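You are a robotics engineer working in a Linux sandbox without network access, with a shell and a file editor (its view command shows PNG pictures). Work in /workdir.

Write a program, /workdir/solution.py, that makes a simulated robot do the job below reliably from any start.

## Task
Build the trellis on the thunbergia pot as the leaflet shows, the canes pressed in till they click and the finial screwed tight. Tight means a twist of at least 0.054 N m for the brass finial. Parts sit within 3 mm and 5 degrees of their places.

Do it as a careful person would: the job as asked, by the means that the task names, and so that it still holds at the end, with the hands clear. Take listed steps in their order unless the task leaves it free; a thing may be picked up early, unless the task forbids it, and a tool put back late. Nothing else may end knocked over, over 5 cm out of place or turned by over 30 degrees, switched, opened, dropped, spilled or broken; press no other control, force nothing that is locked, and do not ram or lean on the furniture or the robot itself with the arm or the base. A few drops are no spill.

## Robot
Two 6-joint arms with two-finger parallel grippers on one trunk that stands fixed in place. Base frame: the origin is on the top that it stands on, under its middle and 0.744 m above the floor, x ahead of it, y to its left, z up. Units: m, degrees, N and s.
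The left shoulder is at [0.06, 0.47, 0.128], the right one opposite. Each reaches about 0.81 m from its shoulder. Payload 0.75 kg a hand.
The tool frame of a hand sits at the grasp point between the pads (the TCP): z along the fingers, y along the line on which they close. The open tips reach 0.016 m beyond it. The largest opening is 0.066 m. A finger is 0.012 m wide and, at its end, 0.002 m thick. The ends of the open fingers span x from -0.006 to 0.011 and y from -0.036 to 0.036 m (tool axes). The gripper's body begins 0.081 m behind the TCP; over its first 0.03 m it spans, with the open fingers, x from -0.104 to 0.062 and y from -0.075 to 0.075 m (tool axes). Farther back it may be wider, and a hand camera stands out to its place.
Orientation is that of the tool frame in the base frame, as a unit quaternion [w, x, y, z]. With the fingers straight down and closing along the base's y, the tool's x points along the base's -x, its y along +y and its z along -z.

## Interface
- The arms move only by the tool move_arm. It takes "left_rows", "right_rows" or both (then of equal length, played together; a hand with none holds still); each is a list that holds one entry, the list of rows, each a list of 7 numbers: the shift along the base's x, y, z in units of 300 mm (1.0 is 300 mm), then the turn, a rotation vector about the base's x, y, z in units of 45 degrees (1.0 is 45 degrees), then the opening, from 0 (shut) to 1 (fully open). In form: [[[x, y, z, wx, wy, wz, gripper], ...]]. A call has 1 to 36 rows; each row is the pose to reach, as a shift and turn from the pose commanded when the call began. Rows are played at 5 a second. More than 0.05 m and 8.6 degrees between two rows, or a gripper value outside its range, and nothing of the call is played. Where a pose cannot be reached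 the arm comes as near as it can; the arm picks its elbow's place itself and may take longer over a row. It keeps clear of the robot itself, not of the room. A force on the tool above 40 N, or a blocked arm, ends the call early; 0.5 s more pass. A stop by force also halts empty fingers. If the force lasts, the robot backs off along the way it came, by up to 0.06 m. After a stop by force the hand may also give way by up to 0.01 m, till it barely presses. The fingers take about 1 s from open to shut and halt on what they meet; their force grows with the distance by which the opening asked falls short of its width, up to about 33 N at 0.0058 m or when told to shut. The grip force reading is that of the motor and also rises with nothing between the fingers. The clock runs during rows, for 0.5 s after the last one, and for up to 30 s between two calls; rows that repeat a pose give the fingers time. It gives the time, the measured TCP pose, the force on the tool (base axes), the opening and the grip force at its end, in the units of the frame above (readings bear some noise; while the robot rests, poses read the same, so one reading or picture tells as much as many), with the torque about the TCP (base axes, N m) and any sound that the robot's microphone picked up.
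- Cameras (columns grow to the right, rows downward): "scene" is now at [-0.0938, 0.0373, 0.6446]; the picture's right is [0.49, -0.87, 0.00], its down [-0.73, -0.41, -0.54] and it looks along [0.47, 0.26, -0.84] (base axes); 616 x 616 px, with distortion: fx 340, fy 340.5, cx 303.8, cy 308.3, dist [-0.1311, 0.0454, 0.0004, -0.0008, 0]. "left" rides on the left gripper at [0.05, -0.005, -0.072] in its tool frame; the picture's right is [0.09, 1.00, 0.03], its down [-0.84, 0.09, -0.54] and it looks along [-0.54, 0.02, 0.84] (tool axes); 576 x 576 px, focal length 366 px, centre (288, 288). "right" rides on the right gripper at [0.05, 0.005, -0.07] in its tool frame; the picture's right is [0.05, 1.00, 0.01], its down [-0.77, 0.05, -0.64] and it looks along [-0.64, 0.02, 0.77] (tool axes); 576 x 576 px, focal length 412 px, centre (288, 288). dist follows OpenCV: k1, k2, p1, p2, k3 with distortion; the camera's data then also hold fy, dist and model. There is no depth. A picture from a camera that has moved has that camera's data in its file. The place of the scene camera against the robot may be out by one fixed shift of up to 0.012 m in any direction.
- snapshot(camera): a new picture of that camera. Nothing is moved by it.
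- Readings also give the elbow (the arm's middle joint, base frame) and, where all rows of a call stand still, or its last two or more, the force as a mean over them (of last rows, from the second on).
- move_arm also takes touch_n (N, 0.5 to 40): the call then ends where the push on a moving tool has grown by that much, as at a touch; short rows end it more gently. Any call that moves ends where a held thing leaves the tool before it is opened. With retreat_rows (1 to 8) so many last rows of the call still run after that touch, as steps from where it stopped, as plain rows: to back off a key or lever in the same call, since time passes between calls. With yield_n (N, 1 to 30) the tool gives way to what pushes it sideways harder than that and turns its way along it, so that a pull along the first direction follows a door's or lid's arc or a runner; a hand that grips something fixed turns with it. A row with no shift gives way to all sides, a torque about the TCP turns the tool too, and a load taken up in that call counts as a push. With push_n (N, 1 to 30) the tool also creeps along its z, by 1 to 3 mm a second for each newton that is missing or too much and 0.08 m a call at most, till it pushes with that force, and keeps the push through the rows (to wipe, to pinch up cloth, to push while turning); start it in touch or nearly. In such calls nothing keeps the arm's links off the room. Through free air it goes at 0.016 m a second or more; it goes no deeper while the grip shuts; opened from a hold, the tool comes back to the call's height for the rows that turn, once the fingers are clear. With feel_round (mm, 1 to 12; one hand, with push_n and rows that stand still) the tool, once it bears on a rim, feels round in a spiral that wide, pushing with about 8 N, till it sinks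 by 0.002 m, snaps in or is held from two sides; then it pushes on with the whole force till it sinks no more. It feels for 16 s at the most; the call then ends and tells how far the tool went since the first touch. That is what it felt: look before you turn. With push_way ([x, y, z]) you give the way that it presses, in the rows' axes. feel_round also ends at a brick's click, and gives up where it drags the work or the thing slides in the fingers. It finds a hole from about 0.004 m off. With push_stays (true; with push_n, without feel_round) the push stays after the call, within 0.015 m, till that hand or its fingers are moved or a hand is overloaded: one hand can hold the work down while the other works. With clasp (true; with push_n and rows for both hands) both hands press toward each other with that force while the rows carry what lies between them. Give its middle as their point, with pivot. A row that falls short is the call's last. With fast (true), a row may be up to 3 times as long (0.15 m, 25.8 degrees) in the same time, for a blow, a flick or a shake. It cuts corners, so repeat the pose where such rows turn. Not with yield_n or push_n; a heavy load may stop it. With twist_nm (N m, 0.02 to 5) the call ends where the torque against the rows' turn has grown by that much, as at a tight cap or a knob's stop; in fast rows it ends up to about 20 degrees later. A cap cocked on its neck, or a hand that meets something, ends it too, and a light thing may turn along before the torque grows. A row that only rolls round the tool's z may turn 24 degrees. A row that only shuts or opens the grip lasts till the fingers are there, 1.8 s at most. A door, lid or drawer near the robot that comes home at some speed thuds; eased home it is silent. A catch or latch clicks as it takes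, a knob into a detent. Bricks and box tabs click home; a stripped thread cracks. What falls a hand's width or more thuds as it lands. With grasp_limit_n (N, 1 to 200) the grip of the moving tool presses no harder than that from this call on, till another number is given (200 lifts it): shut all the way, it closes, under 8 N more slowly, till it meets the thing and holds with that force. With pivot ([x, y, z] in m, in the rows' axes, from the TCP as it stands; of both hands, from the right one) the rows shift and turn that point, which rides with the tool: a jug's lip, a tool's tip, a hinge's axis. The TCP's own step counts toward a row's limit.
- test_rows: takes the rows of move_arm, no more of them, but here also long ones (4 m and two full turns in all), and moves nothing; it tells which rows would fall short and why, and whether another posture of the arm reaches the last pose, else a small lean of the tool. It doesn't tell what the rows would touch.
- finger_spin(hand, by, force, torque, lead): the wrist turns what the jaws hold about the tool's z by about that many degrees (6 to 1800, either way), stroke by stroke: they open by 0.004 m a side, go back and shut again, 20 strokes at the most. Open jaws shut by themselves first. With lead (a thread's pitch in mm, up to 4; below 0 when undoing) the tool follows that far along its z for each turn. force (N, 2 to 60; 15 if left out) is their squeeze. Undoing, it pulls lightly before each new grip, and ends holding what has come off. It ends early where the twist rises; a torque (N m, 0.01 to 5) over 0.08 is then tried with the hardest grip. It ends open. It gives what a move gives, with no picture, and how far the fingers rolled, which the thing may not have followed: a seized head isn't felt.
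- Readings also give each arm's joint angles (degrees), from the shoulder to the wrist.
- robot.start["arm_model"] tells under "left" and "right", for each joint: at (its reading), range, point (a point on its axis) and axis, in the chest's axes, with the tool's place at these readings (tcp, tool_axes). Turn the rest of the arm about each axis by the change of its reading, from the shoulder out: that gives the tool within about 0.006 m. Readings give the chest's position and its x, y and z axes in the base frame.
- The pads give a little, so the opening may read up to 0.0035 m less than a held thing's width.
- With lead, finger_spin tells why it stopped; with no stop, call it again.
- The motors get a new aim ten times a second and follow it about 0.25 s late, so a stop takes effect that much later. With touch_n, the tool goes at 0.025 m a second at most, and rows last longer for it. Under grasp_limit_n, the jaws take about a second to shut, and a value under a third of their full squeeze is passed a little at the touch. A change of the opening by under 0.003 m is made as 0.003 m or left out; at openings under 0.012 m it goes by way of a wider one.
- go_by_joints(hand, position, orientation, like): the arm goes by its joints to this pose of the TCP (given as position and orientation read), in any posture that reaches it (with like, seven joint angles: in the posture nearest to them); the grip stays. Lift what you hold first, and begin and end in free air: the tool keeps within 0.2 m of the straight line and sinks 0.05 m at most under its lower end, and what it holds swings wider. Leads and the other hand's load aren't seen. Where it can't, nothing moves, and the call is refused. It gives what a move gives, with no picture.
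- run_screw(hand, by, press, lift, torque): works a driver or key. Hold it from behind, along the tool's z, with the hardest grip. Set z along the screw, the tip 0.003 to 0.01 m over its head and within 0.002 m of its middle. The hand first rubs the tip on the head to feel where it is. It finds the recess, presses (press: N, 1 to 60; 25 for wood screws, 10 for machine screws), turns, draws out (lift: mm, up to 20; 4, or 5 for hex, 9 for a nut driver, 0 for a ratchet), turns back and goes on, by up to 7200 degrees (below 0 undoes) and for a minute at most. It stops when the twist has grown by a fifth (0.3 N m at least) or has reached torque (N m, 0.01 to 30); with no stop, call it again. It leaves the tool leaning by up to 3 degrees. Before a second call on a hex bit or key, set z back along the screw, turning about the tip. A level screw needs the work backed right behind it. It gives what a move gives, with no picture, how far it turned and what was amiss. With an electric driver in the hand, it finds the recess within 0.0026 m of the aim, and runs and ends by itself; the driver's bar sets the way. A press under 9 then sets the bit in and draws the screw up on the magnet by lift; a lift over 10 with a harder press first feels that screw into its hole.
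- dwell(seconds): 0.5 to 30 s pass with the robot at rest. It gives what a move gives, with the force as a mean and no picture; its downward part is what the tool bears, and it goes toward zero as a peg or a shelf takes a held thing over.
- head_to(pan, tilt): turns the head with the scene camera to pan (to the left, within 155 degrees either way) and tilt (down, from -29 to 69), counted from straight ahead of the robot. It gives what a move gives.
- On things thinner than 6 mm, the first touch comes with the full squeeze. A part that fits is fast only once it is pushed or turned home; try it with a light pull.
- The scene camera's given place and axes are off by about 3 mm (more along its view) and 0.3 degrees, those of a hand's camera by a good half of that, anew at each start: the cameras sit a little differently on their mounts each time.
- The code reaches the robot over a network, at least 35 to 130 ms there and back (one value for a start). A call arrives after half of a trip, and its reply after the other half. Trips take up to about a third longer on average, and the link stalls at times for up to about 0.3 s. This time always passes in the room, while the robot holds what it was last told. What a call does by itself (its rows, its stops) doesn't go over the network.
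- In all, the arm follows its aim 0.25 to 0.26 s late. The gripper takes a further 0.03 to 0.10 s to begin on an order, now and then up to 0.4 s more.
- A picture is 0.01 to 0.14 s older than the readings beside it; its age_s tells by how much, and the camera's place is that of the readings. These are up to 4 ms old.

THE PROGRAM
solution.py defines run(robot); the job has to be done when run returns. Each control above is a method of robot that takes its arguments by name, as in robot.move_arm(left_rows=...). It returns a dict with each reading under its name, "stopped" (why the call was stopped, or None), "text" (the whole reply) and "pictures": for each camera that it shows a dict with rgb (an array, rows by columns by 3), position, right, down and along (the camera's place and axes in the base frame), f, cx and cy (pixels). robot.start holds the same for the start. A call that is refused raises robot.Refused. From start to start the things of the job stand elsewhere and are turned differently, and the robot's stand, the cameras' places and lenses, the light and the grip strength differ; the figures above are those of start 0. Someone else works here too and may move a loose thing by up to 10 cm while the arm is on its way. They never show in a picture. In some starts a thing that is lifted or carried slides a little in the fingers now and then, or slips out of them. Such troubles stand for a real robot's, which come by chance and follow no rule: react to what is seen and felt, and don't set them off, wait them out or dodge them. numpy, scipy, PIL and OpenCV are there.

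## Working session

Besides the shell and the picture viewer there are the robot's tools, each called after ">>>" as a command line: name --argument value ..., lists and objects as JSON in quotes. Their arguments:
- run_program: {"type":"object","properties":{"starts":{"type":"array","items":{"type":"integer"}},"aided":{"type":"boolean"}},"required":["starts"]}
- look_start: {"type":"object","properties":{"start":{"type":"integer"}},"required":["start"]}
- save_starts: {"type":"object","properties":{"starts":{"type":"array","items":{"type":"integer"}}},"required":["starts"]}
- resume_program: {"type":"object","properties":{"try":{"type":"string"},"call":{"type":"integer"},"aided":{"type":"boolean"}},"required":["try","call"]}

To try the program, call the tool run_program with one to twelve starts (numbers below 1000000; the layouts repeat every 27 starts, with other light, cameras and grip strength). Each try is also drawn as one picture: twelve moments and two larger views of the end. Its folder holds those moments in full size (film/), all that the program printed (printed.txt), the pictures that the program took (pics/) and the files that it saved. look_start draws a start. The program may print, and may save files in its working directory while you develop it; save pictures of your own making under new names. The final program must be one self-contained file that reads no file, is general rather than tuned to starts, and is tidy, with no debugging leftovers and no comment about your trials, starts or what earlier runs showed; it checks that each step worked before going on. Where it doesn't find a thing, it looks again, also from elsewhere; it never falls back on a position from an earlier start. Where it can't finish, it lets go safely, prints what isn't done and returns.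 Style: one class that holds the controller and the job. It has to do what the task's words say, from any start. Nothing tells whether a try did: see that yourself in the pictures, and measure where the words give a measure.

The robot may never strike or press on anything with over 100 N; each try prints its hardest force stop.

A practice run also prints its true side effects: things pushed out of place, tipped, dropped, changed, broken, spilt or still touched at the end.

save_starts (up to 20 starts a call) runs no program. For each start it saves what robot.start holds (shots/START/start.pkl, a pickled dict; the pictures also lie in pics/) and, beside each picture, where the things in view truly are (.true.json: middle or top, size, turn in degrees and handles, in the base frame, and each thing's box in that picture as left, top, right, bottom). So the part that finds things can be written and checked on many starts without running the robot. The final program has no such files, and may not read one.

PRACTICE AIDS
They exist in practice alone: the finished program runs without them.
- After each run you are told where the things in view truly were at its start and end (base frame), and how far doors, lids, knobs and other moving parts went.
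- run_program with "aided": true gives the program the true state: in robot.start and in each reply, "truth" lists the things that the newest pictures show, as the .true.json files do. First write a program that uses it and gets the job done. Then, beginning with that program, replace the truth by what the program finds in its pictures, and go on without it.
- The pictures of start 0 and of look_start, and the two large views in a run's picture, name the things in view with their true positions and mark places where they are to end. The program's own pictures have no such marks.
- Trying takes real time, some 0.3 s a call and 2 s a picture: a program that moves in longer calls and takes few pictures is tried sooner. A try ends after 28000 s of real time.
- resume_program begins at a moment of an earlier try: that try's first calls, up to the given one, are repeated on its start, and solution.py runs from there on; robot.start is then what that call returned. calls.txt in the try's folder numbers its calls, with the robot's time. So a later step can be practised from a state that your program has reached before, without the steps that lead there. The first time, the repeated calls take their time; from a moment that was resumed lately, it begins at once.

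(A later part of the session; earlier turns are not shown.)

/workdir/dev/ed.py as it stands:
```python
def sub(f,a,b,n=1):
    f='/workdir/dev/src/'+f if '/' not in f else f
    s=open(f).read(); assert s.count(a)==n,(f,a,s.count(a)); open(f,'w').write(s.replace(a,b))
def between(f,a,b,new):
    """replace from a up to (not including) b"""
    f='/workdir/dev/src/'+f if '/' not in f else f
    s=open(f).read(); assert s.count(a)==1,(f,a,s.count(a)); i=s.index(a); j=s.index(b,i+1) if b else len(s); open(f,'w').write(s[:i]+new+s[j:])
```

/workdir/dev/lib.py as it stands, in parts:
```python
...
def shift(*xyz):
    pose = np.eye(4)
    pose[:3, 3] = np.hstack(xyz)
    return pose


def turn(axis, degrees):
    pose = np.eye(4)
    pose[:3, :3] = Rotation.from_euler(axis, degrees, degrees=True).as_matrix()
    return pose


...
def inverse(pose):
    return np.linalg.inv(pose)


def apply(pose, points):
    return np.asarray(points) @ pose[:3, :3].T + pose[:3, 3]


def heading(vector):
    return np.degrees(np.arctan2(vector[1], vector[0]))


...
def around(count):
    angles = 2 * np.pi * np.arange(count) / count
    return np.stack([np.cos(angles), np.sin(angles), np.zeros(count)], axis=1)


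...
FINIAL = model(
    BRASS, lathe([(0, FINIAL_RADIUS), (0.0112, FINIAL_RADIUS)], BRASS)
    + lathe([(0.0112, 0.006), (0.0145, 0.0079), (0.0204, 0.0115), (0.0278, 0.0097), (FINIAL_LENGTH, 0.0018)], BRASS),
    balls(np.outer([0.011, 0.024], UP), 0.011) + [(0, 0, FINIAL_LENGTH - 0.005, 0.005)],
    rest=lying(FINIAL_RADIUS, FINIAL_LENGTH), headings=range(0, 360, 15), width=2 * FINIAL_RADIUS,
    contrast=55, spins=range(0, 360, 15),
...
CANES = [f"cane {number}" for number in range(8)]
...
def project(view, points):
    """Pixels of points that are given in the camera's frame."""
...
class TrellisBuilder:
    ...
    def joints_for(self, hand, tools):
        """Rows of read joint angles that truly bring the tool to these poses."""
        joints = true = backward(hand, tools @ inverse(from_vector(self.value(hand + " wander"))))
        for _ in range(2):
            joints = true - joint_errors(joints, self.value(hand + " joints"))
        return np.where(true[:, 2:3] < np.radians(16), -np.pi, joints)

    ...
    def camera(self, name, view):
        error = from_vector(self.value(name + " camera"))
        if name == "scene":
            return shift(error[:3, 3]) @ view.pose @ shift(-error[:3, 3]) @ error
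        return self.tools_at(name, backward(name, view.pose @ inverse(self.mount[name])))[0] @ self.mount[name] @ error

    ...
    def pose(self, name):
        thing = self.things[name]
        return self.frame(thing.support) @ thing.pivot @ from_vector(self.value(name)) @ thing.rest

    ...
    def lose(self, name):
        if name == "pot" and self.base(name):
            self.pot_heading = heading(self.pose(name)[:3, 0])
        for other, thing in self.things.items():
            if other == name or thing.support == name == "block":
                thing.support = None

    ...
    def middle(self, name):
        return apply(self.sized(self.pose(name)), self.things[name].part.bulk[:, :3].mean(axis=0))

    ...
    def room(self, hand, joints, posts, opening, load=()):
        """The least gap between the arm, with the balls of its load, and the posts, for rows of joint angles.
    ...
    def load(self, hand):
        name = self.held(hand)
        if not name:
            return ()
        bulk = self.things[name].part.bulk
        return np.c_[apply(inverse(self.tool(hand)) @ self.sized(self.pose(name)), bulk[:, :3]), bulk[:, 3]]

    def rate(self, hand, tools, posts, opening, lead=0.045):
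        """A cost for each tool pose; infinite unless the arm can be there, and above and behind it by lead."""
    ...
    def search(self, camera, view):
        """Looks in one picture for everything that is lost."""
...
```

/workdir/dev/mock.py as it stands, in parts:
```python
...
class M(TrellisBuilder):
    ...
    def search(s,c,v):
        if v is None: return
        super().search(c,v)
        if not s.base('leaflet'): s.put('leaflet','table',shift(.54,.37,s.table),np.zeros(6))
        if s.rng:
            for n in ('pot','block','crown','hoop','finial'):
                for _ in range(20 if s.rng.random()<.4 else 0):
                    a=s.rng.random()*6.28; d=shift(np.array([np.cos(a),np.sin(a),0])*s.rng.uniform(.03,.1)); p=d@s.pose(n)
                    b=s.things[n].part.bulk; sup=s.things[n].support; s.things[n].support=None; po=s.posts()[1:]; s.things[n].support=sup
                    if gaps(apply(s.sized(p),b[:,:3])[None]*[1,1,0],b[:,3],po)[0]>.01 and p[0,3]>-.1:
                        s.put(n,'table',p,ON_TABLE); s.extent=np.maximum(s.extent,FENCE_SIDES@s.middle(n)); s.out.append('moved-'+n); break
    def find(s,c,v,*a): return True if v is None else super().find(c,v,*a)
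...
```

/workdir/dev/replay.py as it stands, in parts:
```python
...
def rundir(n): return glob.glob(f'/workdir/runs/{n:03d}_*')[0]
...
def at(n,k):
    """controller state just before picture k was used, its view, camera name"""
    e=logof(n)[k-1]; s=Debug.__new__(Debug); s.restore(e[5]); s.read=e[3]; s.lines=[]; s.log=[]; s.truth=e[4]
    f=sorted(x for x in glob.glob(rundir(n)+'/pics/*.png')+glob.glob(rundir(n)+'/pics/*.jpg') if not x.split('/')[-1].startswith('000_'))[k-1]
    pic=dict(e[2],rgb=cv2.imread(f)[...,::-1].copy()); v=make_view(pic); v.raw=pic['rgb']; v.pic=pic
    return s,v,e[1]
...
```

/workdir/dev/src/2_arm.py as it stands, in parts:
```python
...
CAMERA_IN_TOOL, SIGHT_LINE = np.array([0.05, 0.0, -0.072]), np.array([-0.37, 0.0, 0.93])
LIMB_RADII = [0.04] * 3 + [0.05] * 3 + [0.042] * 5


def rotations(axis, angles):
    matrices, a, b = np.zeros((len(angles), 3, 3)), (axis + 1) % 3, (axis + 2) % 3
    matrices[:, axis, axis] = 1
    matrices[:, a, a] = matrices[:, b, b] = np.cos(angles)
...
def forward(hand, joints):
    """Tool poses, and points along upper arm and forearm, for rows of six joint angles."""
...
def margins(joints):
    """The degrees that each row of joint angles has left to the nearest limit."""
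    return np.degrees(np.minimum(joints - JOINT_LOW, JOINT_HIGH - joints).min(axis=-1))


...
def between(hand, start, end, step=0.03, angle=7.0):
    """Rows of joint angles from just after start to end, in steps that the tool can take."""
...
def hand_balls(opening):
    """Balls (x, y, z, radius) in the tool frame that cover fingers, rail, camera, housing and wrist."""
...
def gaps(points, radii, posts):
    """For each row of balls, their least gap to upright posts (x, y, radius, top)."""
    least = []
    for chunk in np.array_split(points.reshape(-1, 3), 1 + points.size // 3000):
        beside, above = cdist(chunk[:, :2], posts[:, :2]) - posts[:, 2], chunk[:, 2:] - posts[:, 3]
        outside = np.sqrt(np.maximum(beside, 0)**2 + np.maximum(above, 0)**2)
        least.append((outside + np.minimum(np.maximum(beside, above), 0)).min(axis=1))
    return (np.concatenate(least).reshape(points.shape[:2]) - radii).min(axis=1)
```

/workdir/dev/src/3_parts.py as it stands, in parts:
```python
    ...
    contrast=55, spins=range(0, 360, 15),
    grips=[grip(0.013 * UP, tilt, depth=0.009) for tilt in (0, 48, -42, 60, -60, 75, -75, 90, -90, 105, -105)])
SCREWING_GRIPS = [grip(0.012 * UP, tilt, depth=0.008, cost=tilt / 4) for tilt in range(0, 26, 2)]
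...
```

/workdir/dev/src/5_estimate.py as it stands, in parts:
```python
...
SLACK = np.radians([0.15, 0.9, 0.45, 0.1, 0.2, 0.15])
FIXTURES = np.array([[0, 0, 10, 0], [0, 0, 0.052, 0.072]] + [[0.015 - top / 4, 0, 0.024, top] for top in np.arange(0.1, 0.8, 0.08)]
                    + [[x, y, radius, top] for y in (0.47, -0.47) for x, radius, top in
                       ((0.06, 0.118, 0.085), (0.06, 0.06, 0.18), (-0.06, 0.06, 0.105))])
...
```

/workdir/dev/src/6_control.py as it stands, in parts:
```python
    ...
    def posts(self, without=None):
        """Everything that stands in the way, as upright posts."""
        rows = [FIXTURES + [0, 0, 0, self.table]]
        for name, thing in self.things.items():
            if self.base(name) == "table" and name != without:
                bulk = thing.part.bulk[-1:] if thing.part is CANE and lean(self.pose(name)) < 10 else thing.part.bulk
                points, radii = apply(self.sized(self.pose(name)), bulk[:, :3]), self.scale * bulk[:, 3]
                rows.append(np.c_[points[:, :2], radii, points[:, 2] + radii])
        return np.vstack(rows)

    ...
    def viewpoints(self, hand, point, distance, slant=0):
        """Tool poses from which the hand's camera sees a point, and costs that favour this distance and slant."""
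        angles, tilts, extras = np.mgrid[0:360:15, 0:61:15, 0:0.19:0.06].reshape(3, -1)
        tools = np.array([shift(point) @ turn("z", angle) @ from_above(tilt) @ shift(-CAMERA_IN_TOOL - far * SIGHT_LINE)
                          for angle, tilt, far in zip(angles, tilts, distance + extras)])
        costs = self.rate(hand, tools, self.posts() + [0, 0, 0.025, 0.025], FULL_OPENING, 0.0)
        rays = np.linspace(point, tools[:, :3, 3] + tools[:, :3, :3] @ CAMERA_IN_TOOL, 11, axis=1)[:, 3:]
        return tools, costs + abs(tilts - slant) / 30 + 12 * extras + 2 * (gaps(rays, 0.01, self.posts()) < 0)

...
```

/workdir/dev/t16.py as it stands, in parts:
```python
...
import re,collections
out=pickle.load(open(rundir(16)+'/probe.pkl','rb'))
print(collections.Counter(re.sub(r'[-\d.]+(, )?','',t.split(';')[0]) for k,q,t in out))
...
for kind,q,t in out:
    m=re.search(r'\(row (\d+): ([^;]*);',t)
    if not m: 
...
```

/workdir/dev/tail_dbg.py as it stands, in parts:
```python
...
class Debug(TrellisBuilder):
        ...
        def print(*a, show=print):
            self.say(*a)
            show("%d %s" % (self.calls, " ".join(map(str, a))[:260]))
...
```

View /workdir/dev/m0.png

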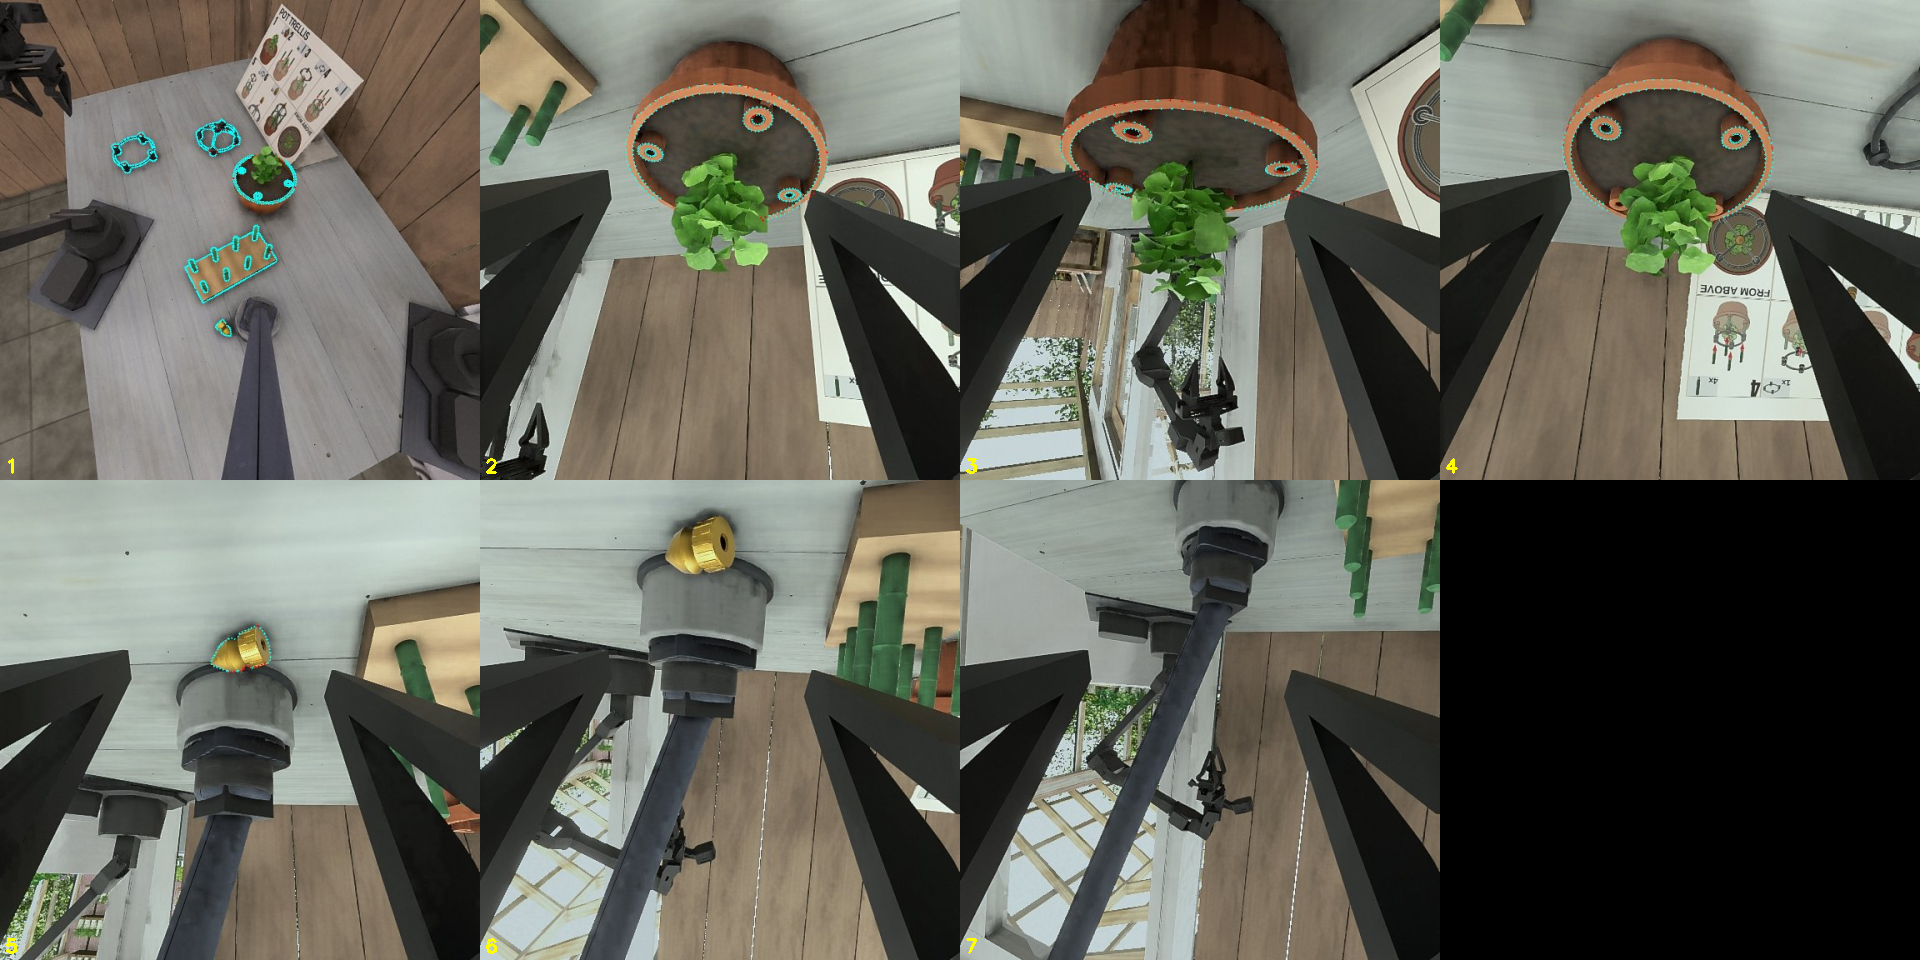

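```bash
cd /workdir/dev; cat > t33.py <<'E'
from replay import *
import re,collections
from scipy.optimize import differential_evolution
out=pickle.load(open(rundir(23)+'/probe.pkl','rb'))
print(collections.Counter(re.sub(r'[\d.]+','#',t)[:170] for q,t in out).most_common(4))
bulk=hand_balls(0.04); R=np.r_[bulk[:,3],LIMB_RADII]
def P(q):
    tools,limbs=forward('left',q)
    return np.concatenate([bulk[:, :3] @ np.swapaxes(tools[:, :3, :3], 1, 2) + tools[:, None, :3, 3], limbs], 1)
free,edge=[],[]
for q,t in out:
    m=re.search(r'\(row (\d+): ([^;]*);',t)
    if m and 'body' not in t: continue
    if not m: free.append(q[-1]); continue
    f=int(m.group(1))-6
    if f>0: edge.append((q[f]+q[f-1])/2)
Q=np.array(edge); free,edge=P(np.array(free)),P(Q); print(len(free),len(edge))
def g(X,p,detail=False):
    def cyl(r,t):
        b=np.hypot(X[...,0],X[...,1])-r; a=X[...,2]-t; return np.hypot(b.clip(0),a.clip(0))+np.maximum(a,b).clip(max=0)
    A=np.array([p[4],0,.1]); d=np.array([-p[5],0,1]); d/=np.linalg.norm(d); s=((X-A)@d).clip(0)
    D=np.array([cyl(p[0],p[1]),cyl(p[2],p[3]),np.linalg.norm(X-A-s[...,None]*d,axis=-1)-p[6]])-R
    return (D.min(axis=(0,2)),D.min(axis=0).argmin(axis=1),D.min(axis=2).argmin(axis=0)) if detail else D.min(axis=(0,2))
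r=differential_evolution(lambda p:np.minimum(abs(g(edge,p)),.02).sum()+(-g(free,p)).clip(0,.02).sum(),[(.03,.07),(.02,.09),(.01,.05),(.07,.14),(-.03,.03),(0,.5),(.005,.04)],seed=0,maxiter=50,popsize=10)
print(r.x*1e3); b,ball,which=g(edge,r.x,True); print(np.percentile(b*1e3,[0,5,25,50,75,95,100]),np.sort(g(free,r.x)*1e3)[:8])
for k in np.unique(ball): print(k,np.r_[bulk,np.zeros((11,4))][k]*1e3,(ball==k).sum(),np.percentile(b[ball==k]*1e3,[10,50,90]).round(),np.bincount(which[ball==k]))
s,v,c=at(23,6); im=v.raw.copy(); cam=s.camera(c,v)
for z,rad,x in ((0,.05,0),(.055,.043,0),(.07,.04,0),(.105,.027,0),(.15,.015,-.015),(.25,.015,-.045)):
    cv2.polylines(im,[np.int32(project(v,apply(inverse(cam),rad*around(40)+[x,0,z])))],True,(255,0,255),1)
cv2.imwrite('m0.png',im[:,140:440,::-1])
E
python3 t33.py
```

```text
[('left hand would fall short: row #, #, #, #, #, #, #, #, #, #, #, #, #, #, #, #, #, #, #, #, #, #, #, #, #, #, #, #, #, #, # (row #: joint # at its end (# is at the should', 62), ('left hand would fall short: row #, #, #, #, #, #, #, #, #, #, #, #, #, #, #, #, #, #, #, #, #, #, #, #, #, #, #, #, #, # (row #: joint # at its end (# is at the shoulder)', 59), ("left hand would fall short: row #, #, #, #, #, #, #, # (row #: the arm would meet the robot's body; short by # m and # degrees; no clear posture reaches the last pose fro", 32), ("left hand would fall short: row #, #, #, #, #, #, #, #, #, #, #, #, # (row #: the arm would meet the robot's body; short by # m and # degrees; no clear posture reaches th", 31)]
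2 299
[ 59.26  53.08  39.47  73.01   3.99 369.82  13.4 ]
[-19.17 -10.    -3.31  -0.01   3.43   7.37  17.22] [-4.26  8.98]
0 [  1. -21.  11.   5.] 33 [-6.  1.  7.] [24  9]
1 [  2. -23.  -2.   9.] 13 [-1.  1.  9.] [ 0 13]
2 [  3. -27. -20.  14.] 4 [-5. -2.  3.] [4]
3 [ -6. -33. -40.  13.] 25 [-5.  3.  6.] [25]
4 [ 13. -33. -40.  13.] 38 [-8. -1.  5.] [38]
5 [-12. -40. -62.  15.] 6 [-2.  3.  7.] [5 1]
6 [ 19. -40. -62.  15.] 8 [-3.  1.  7.] [7 0 1]
7 [ 1. 21. 11.  5.] 14 [-17.  -2.   8.] [11  3]
8 [ 2. 23. -2.  9.] 4 [-4. -3.  6.] [2 2]
9 [  3.  27. -20.  14.] 10 [-9. -3.  4.] [10]
10 [ -6.  33. -40.  13.] 9 [-2.  2.  4.] [9]
11 [ 13.  33. -40.  13.] 11 [-8. -5.  2.] [11]
12 [-12.  40. -62.  15.] 1 [2. 2. 2.] [1]
13 [ 19.  40. -62.  15.] 2 [-7. -4. -1.] [0 1 1]
14 [-14. -62. -94.  19.] 17 [-5. -2.  3.] [ 0  4 13]
18 [-14.   37.2 -94.   19. ] 1 [4. 4. 4.] [0 0 1]
19 [-14.  62. -94.  19.] 3 [-4. -2.  3.] [0 1 2]
20 [ 14. -62. -94.  19.] 11 [-11.  -2.   1.] [1 4 6]
25 [ 14.  62. -94.  19.] 1 [1. 1. 1.] [0 1]
26 [ 50.   0. -72.  15.] 21 [-9. -0.  1.] [ 4 11  6]
27 [ -85.    0. -118.   34.] 62 [-4.  0.  4.] [ 3  7 52]
29 [   0.    0. -140.   42.] 1 [6. 6. 6.] [0 0 1]
38 [0. 0. 0. 0.] 1 [14. 14. 14.] [0 0 1]
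40 [0. 0. 0. 0.] 3 [-14.  -9.  -6.] [0 0 3]
```

View /workdir/dev/m0.png

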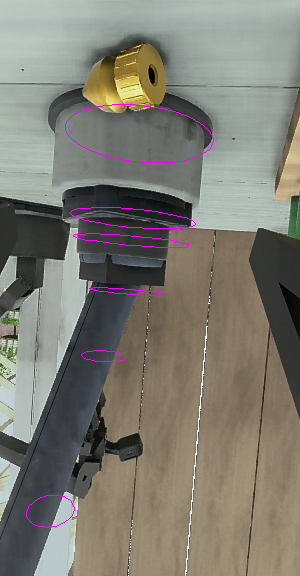

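```bash
cd /workdir/dev; cat >> t33.py <<'E'
az=np.degrees(np.arctan2(edge[np.arange(len(ball)),ball,1],edge[np.arange(len(ball)),ball,0]))
for a in range(-15,180,15):
    m=(which==0)&(abs(az-a)<7.5)
    if m.any(): print('az',a,m.sum(),np.percentile(b[m]*1e3,[10,50,90]).round())
E
python3 t33.py | grep ^az; python3 - <<'E'
from ed import *
sub('2_arm.py','posts (x, y, radius, top)','posts (x, y, radius, bottom, top)')
sub('2_arm.py','''        beside, above = cdist(chunk[:, :2], posts[:, :2]) - posts[:, 2], chunk[:, 2:] - posts[:, 3]
''','''        beside = cdist(chunk[:, :2], posts[:, :2]) - posts[:, 2]
        above = np.maximum(chunk[:, 2:] - posts[:, 4], posts[:, 3] - chunk[:, 2:])
''')
between('5_estimate.py','FIXTURES = ','ON_TABLE','')
sub('2_arm.py','''LIMB_RADII = [0.04] * 3 + [0.05] * 3 + [0.042] * 5
''','''LIMB_RADII = [0.04] * 3 + [0.05] * 3 + [0.042] * 5
MAST = [[0, 0, 0.058, -1, 0.053], [0, 0, 0.038, -1, 0.085]] + [[0.04 - 0.37 * z, 0, 0.018, z - 0.02, z + 0.02]
                                                               for z in np.arange(0.1, 0.6, 0.04)]
ARM_BASES = [[x, y, radius, -1, top] for y in (0.47, -0.47)
             for x, radius, top in ((0.06, 0.118, 0.082), (0.06, 0.06, 0.177), (-0.06, 0.06, 0.102))]
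''')
sub('6_control.py','rows = [FIXTURES + [0, 0, 0, self.table]]','rows = [[0, 0, 10, -1, self.table], MAST, ARM_BASES]')
sub('6_control.py','radii, points[:, 2] + radii])','radii, -np.ones(len(bulk)), points[:, 2] + radii])')
sub('6_control.py','+ [0, 0, 0.025, 0.025]','+ [0, 0, 0.025, 0, 0.025]')
sub('3_parts.py','for tilt in (0, 48, -42, 60, -60, 75, -75, 90, -90, 105, -105)]','for tilt in (0, 48, -42, *range(60, 136, 15), *range(-135, -59, 15))]')
E
./build.sh;  (OMP_NUM_THREADS=1 timeout 500 python3 mock.py "range(0,27,2)" > o0.txt 2>&1 & OMP_NUM_THREADS=1 timeout 500 python3 mock.py "range(1,27,2)" > o1.txt 2>&1; wait; sort -n o0.txt o1.txt | sed 's/ho:[^ ]* //; s/cr:[^ ]* / /' | cut -c1-330)
```

```text
az -15 3 [-8. -4.  5.]
az 0 5 [-1.  1.  7.]
az 15 28 [-6.  4.  7.]
az 30 25 [-11.  -3.   7.]
az 45 18 [-10.  -1.   5.]
az 60 19 [-9. -1.  5.]
az 75 14 [-5.  1.  6.]
az 90 17 [-7.  0.  3.]
az 105 11 [-1.  0.  3.]
az 120 9 [-9.  0.  3.]
az 135 5 [-11.  -2.  -1.]
0 LLLLLLLL fi:L15(1.5)>15(1.6) fi:L48(0.9)>42(0.5) fi:L0(0.9) 15s
1 LLLLLLLL fi:L30(1.1)>60(0.5) fi:L0(0.9) 12s
2 LLLLLLLL fi:R0(1.2)>0(1.8) fi:L48(0.9)>42(0.5) fi:L0(1.0) 14s
3 LLLLLLLL fi:R15(1.3)>75(0.9) fi:L4(1.6) 12s
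4 LLLLLLLL fi:R30(1.3)>60(0.8) fi:L0(1.0) 13s
5 ca:R20(0.1)>20(1.0) pR20 LLRLLLR fi:R30(1.6)>60(0.5) fi:L10(1.0) 13s
6 LLLLLLLL [ROUTE -21 at 23/30] fi:L42(1.5)>48(0.4) fi:L0(0.9) 13s
7 LLRRLRRR fi:R48(0.9)>42(0.6) fi:L12(0.9) 12s
8 LLLLLLLL fi:R15(2.0)>75(1.8) fi:L0(0.7) 12s
9 LLLRLLRR fi:R15(1.4)>75(0.4) fi:L16(0.8) 12s
10 LLLLLLLL fi:L15(2.2)>75(1.7) fi:L0(1.0) 11s
11 LLLLLLLL [ROUTE -28 at 4/17] fi:L30(1.5) [ROUTE -21 at 7/73]>60(0.4) fi:L0(0.8) 12s
12 ca:R0(0.1)>0(1.2) pR10 ca:R0(0.1)>0(1.0) pR10 RRRRRR fi:R48(1.3)>42(0.5) fi:R18(0.9) 12s
13 LLLLLLLL fi:L48(0.9)>42(0.5) fi:L0(0.8) 12s
14 LLca:R20(0.0)>20(1.1) pR20 RLRRR fi:L15(1.6)>75(0.3) fi:L2(1.8) 12s
15 LLRRLLRR fi:L48(2.4)>42(0.5) fi:L0(1.6) 13s
16 LLLRLLLR fi:L15(2.6)>75(0.5) fi:L0(1.3) 13s
17 LLLLLLLL fi:R15(1.5)>75(1.1) fi:L0(0.9) 12s
18 LLLLLLLL fi:L0(1.3)>90(0.7) fi:L0(1.0) 12s
19 LLRRRRLR fi:R15(1.5)>75(0.5) fi:L8(1.0) 13s
20 LLLLLLLL he finial on the crown: no hand gets at the finial 25s
21 LLLLLLLL fi:L15(1.3)>75(0.3) fi:L12(1.1) 13s
22 LLLLLLLL fi:L15(1.3)>15(1.6) fi:L48(0.9)>42(0.4) fi:L12(1.0) 16s
23 LLRRLca:L10(1.2)>10(0.1) pL10 LR fi:R42(1.5)>48(0.5) fi:L14(0.7) 13s
24 ca:L10(0.0) [ROUTE 0 at 81/85]>10(0.7) pL10 LLLLLLL fi:R0(1.4)>0(2.1) fi:L48(1.1)>42(0.5) fi:L20(0.7) 15s
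25 LLLLLLLL fi:L30(1.4)>60(0.6) fi:L0(0.9) 12s
26 LLLLLLLL fi:L30(2.5)>60(1.0) fi:L0(1.1) 13s
```

```bash
cd /workdir/dev; cat > t32.py <<'E'
from replay import *
b,v,c=at(23,6)
for n in CANES: b.lose(n)
p=b.pose('finial'); print(b.middle('finial'),heading(p[:3,2])); p=shift(.0062,.0018,0)@p
for g in FINIAL.grips:
    for sp in (0,180,15,-15,165,195):
        t=p@turn('z',sp)@shift(b.scale*g.hold)@g.tool
        if t[2,2]>.1 or abs(g.tilt)<100: continue
        j=b.joints_for('left',t[None]); po=b.posts('finial')
        print('  ',g.tilt,sp,np.degrees(j[0]).round(),margins(j).round(),[(b.room('left',j,po[a:e],.042)*1e3).round(1)[0] for a,e in ((0,1),(1,3),(3,16),(16,999))],(b.room('left',j,po[1:3],.032)*1e3).round(1),b.rate('left',t[None],po,.042))
E
python3 t32.py | sed 's/np.float64//g'
```

```text
[-0.05  0.06  0.01] -113.5254457909015
   105 0 [103.  15. 117.   2.  34. -13.] [20.] [(5.4), (-9.2), (-8.2), (36.8)] [-6.7] [inf]
   105 15 [112.  15. 118. -28.  33.  16.] [19.] [(-0.3), (0.4), (29.0), (43.9)] [3.6] [inf]
   105 -15 [ 95.  17. 114.  25.  42. -35.] [28.] [(-0.3), (-14.9), (-34.5), (26.3)] [-13.] [inf]
   120 0 [102.  10. 129.  24.  13. -36.] [-1.] [(6.0), (0.3), (10.1), (23.1)] [3.7] [inf]
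   120 15 [110.  11. 130. -56.  13.  43.] [-1.] [(0.3), (0.6), (41.7), (25.1)] [4.1] [inf]
   120 -15 [ 93.  13. 126.  53.  27. -63.] [13.] [(0.3), (-2.7), (-8.9), (14.9)] [-1.1] [inf]
   135 0 [ 100.   11.  139.  139.   16. -152.] [-24.] [(6.6), (0.1), (43.9), (0.8)] [3.7] [inf]
   135 15 [ 108.   11.  140. -163.   17.  147.] [-48.] [(0.9), (0.6), (62.2), (3.1)] [4.1] [inf]
   135 -15 [  92.   13.  136.  106.   27. -116.] [9.] [(0.9), (0.7), (30.0), (-0.9)] [4.2] [inf]
   -135 180 [ 99.  11. 140. 141.  16.  26.] [-26.] [(4.5), (1.7), (57.7), (-4.3)] [5.2] [inf]
   -135 165 [ 92.  13. 137. 108.  27.  62.] [7.] [(-1.1), (2.3), (50.6), (-9.8)] [5.2] [inf]
   -135 195 [ 108.   11.  141. -164.   18.  -31.] [-49.] [(-1.1), (1.8), (60.8), (0.8)] [5.1] [inf]
   -120 180 [101.  10. 130.  26.  12. 142.] [-2.] [(4.5), (-0.2), (40.5), (26.8)] [2.2] [inf]
   -120 165 [ 93.  13. 127.  55.  27. 115.] [13.] [(-1.2), (-4.4), (30.9), (16.6)] [-2.8] [inf]
   -120 195 [ 110.   10.  131.  -59.   12. -134.] [-2.] [(-1.1), (2.2), (49.6), (32.6)] [5.6] [inf]
   -105 180 [103.  14. 118.   2.  33. 166.] [-0.] [(4.6), (-10.1), (23.4), (38.3)] [-7.9] [inf]
   -105 165 [ 95.  17. 115.  26.  42. 144.] [22.] [(-1.0), (-16.7), (17.1), (28.0)] [-14.8] [inf]
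   -105 195 [ 112.   14.  120.  -28.   33. -164.] [2.] [(-1.0), (-0.3), (34.5), (44.8)] [2.9] [inf]
```

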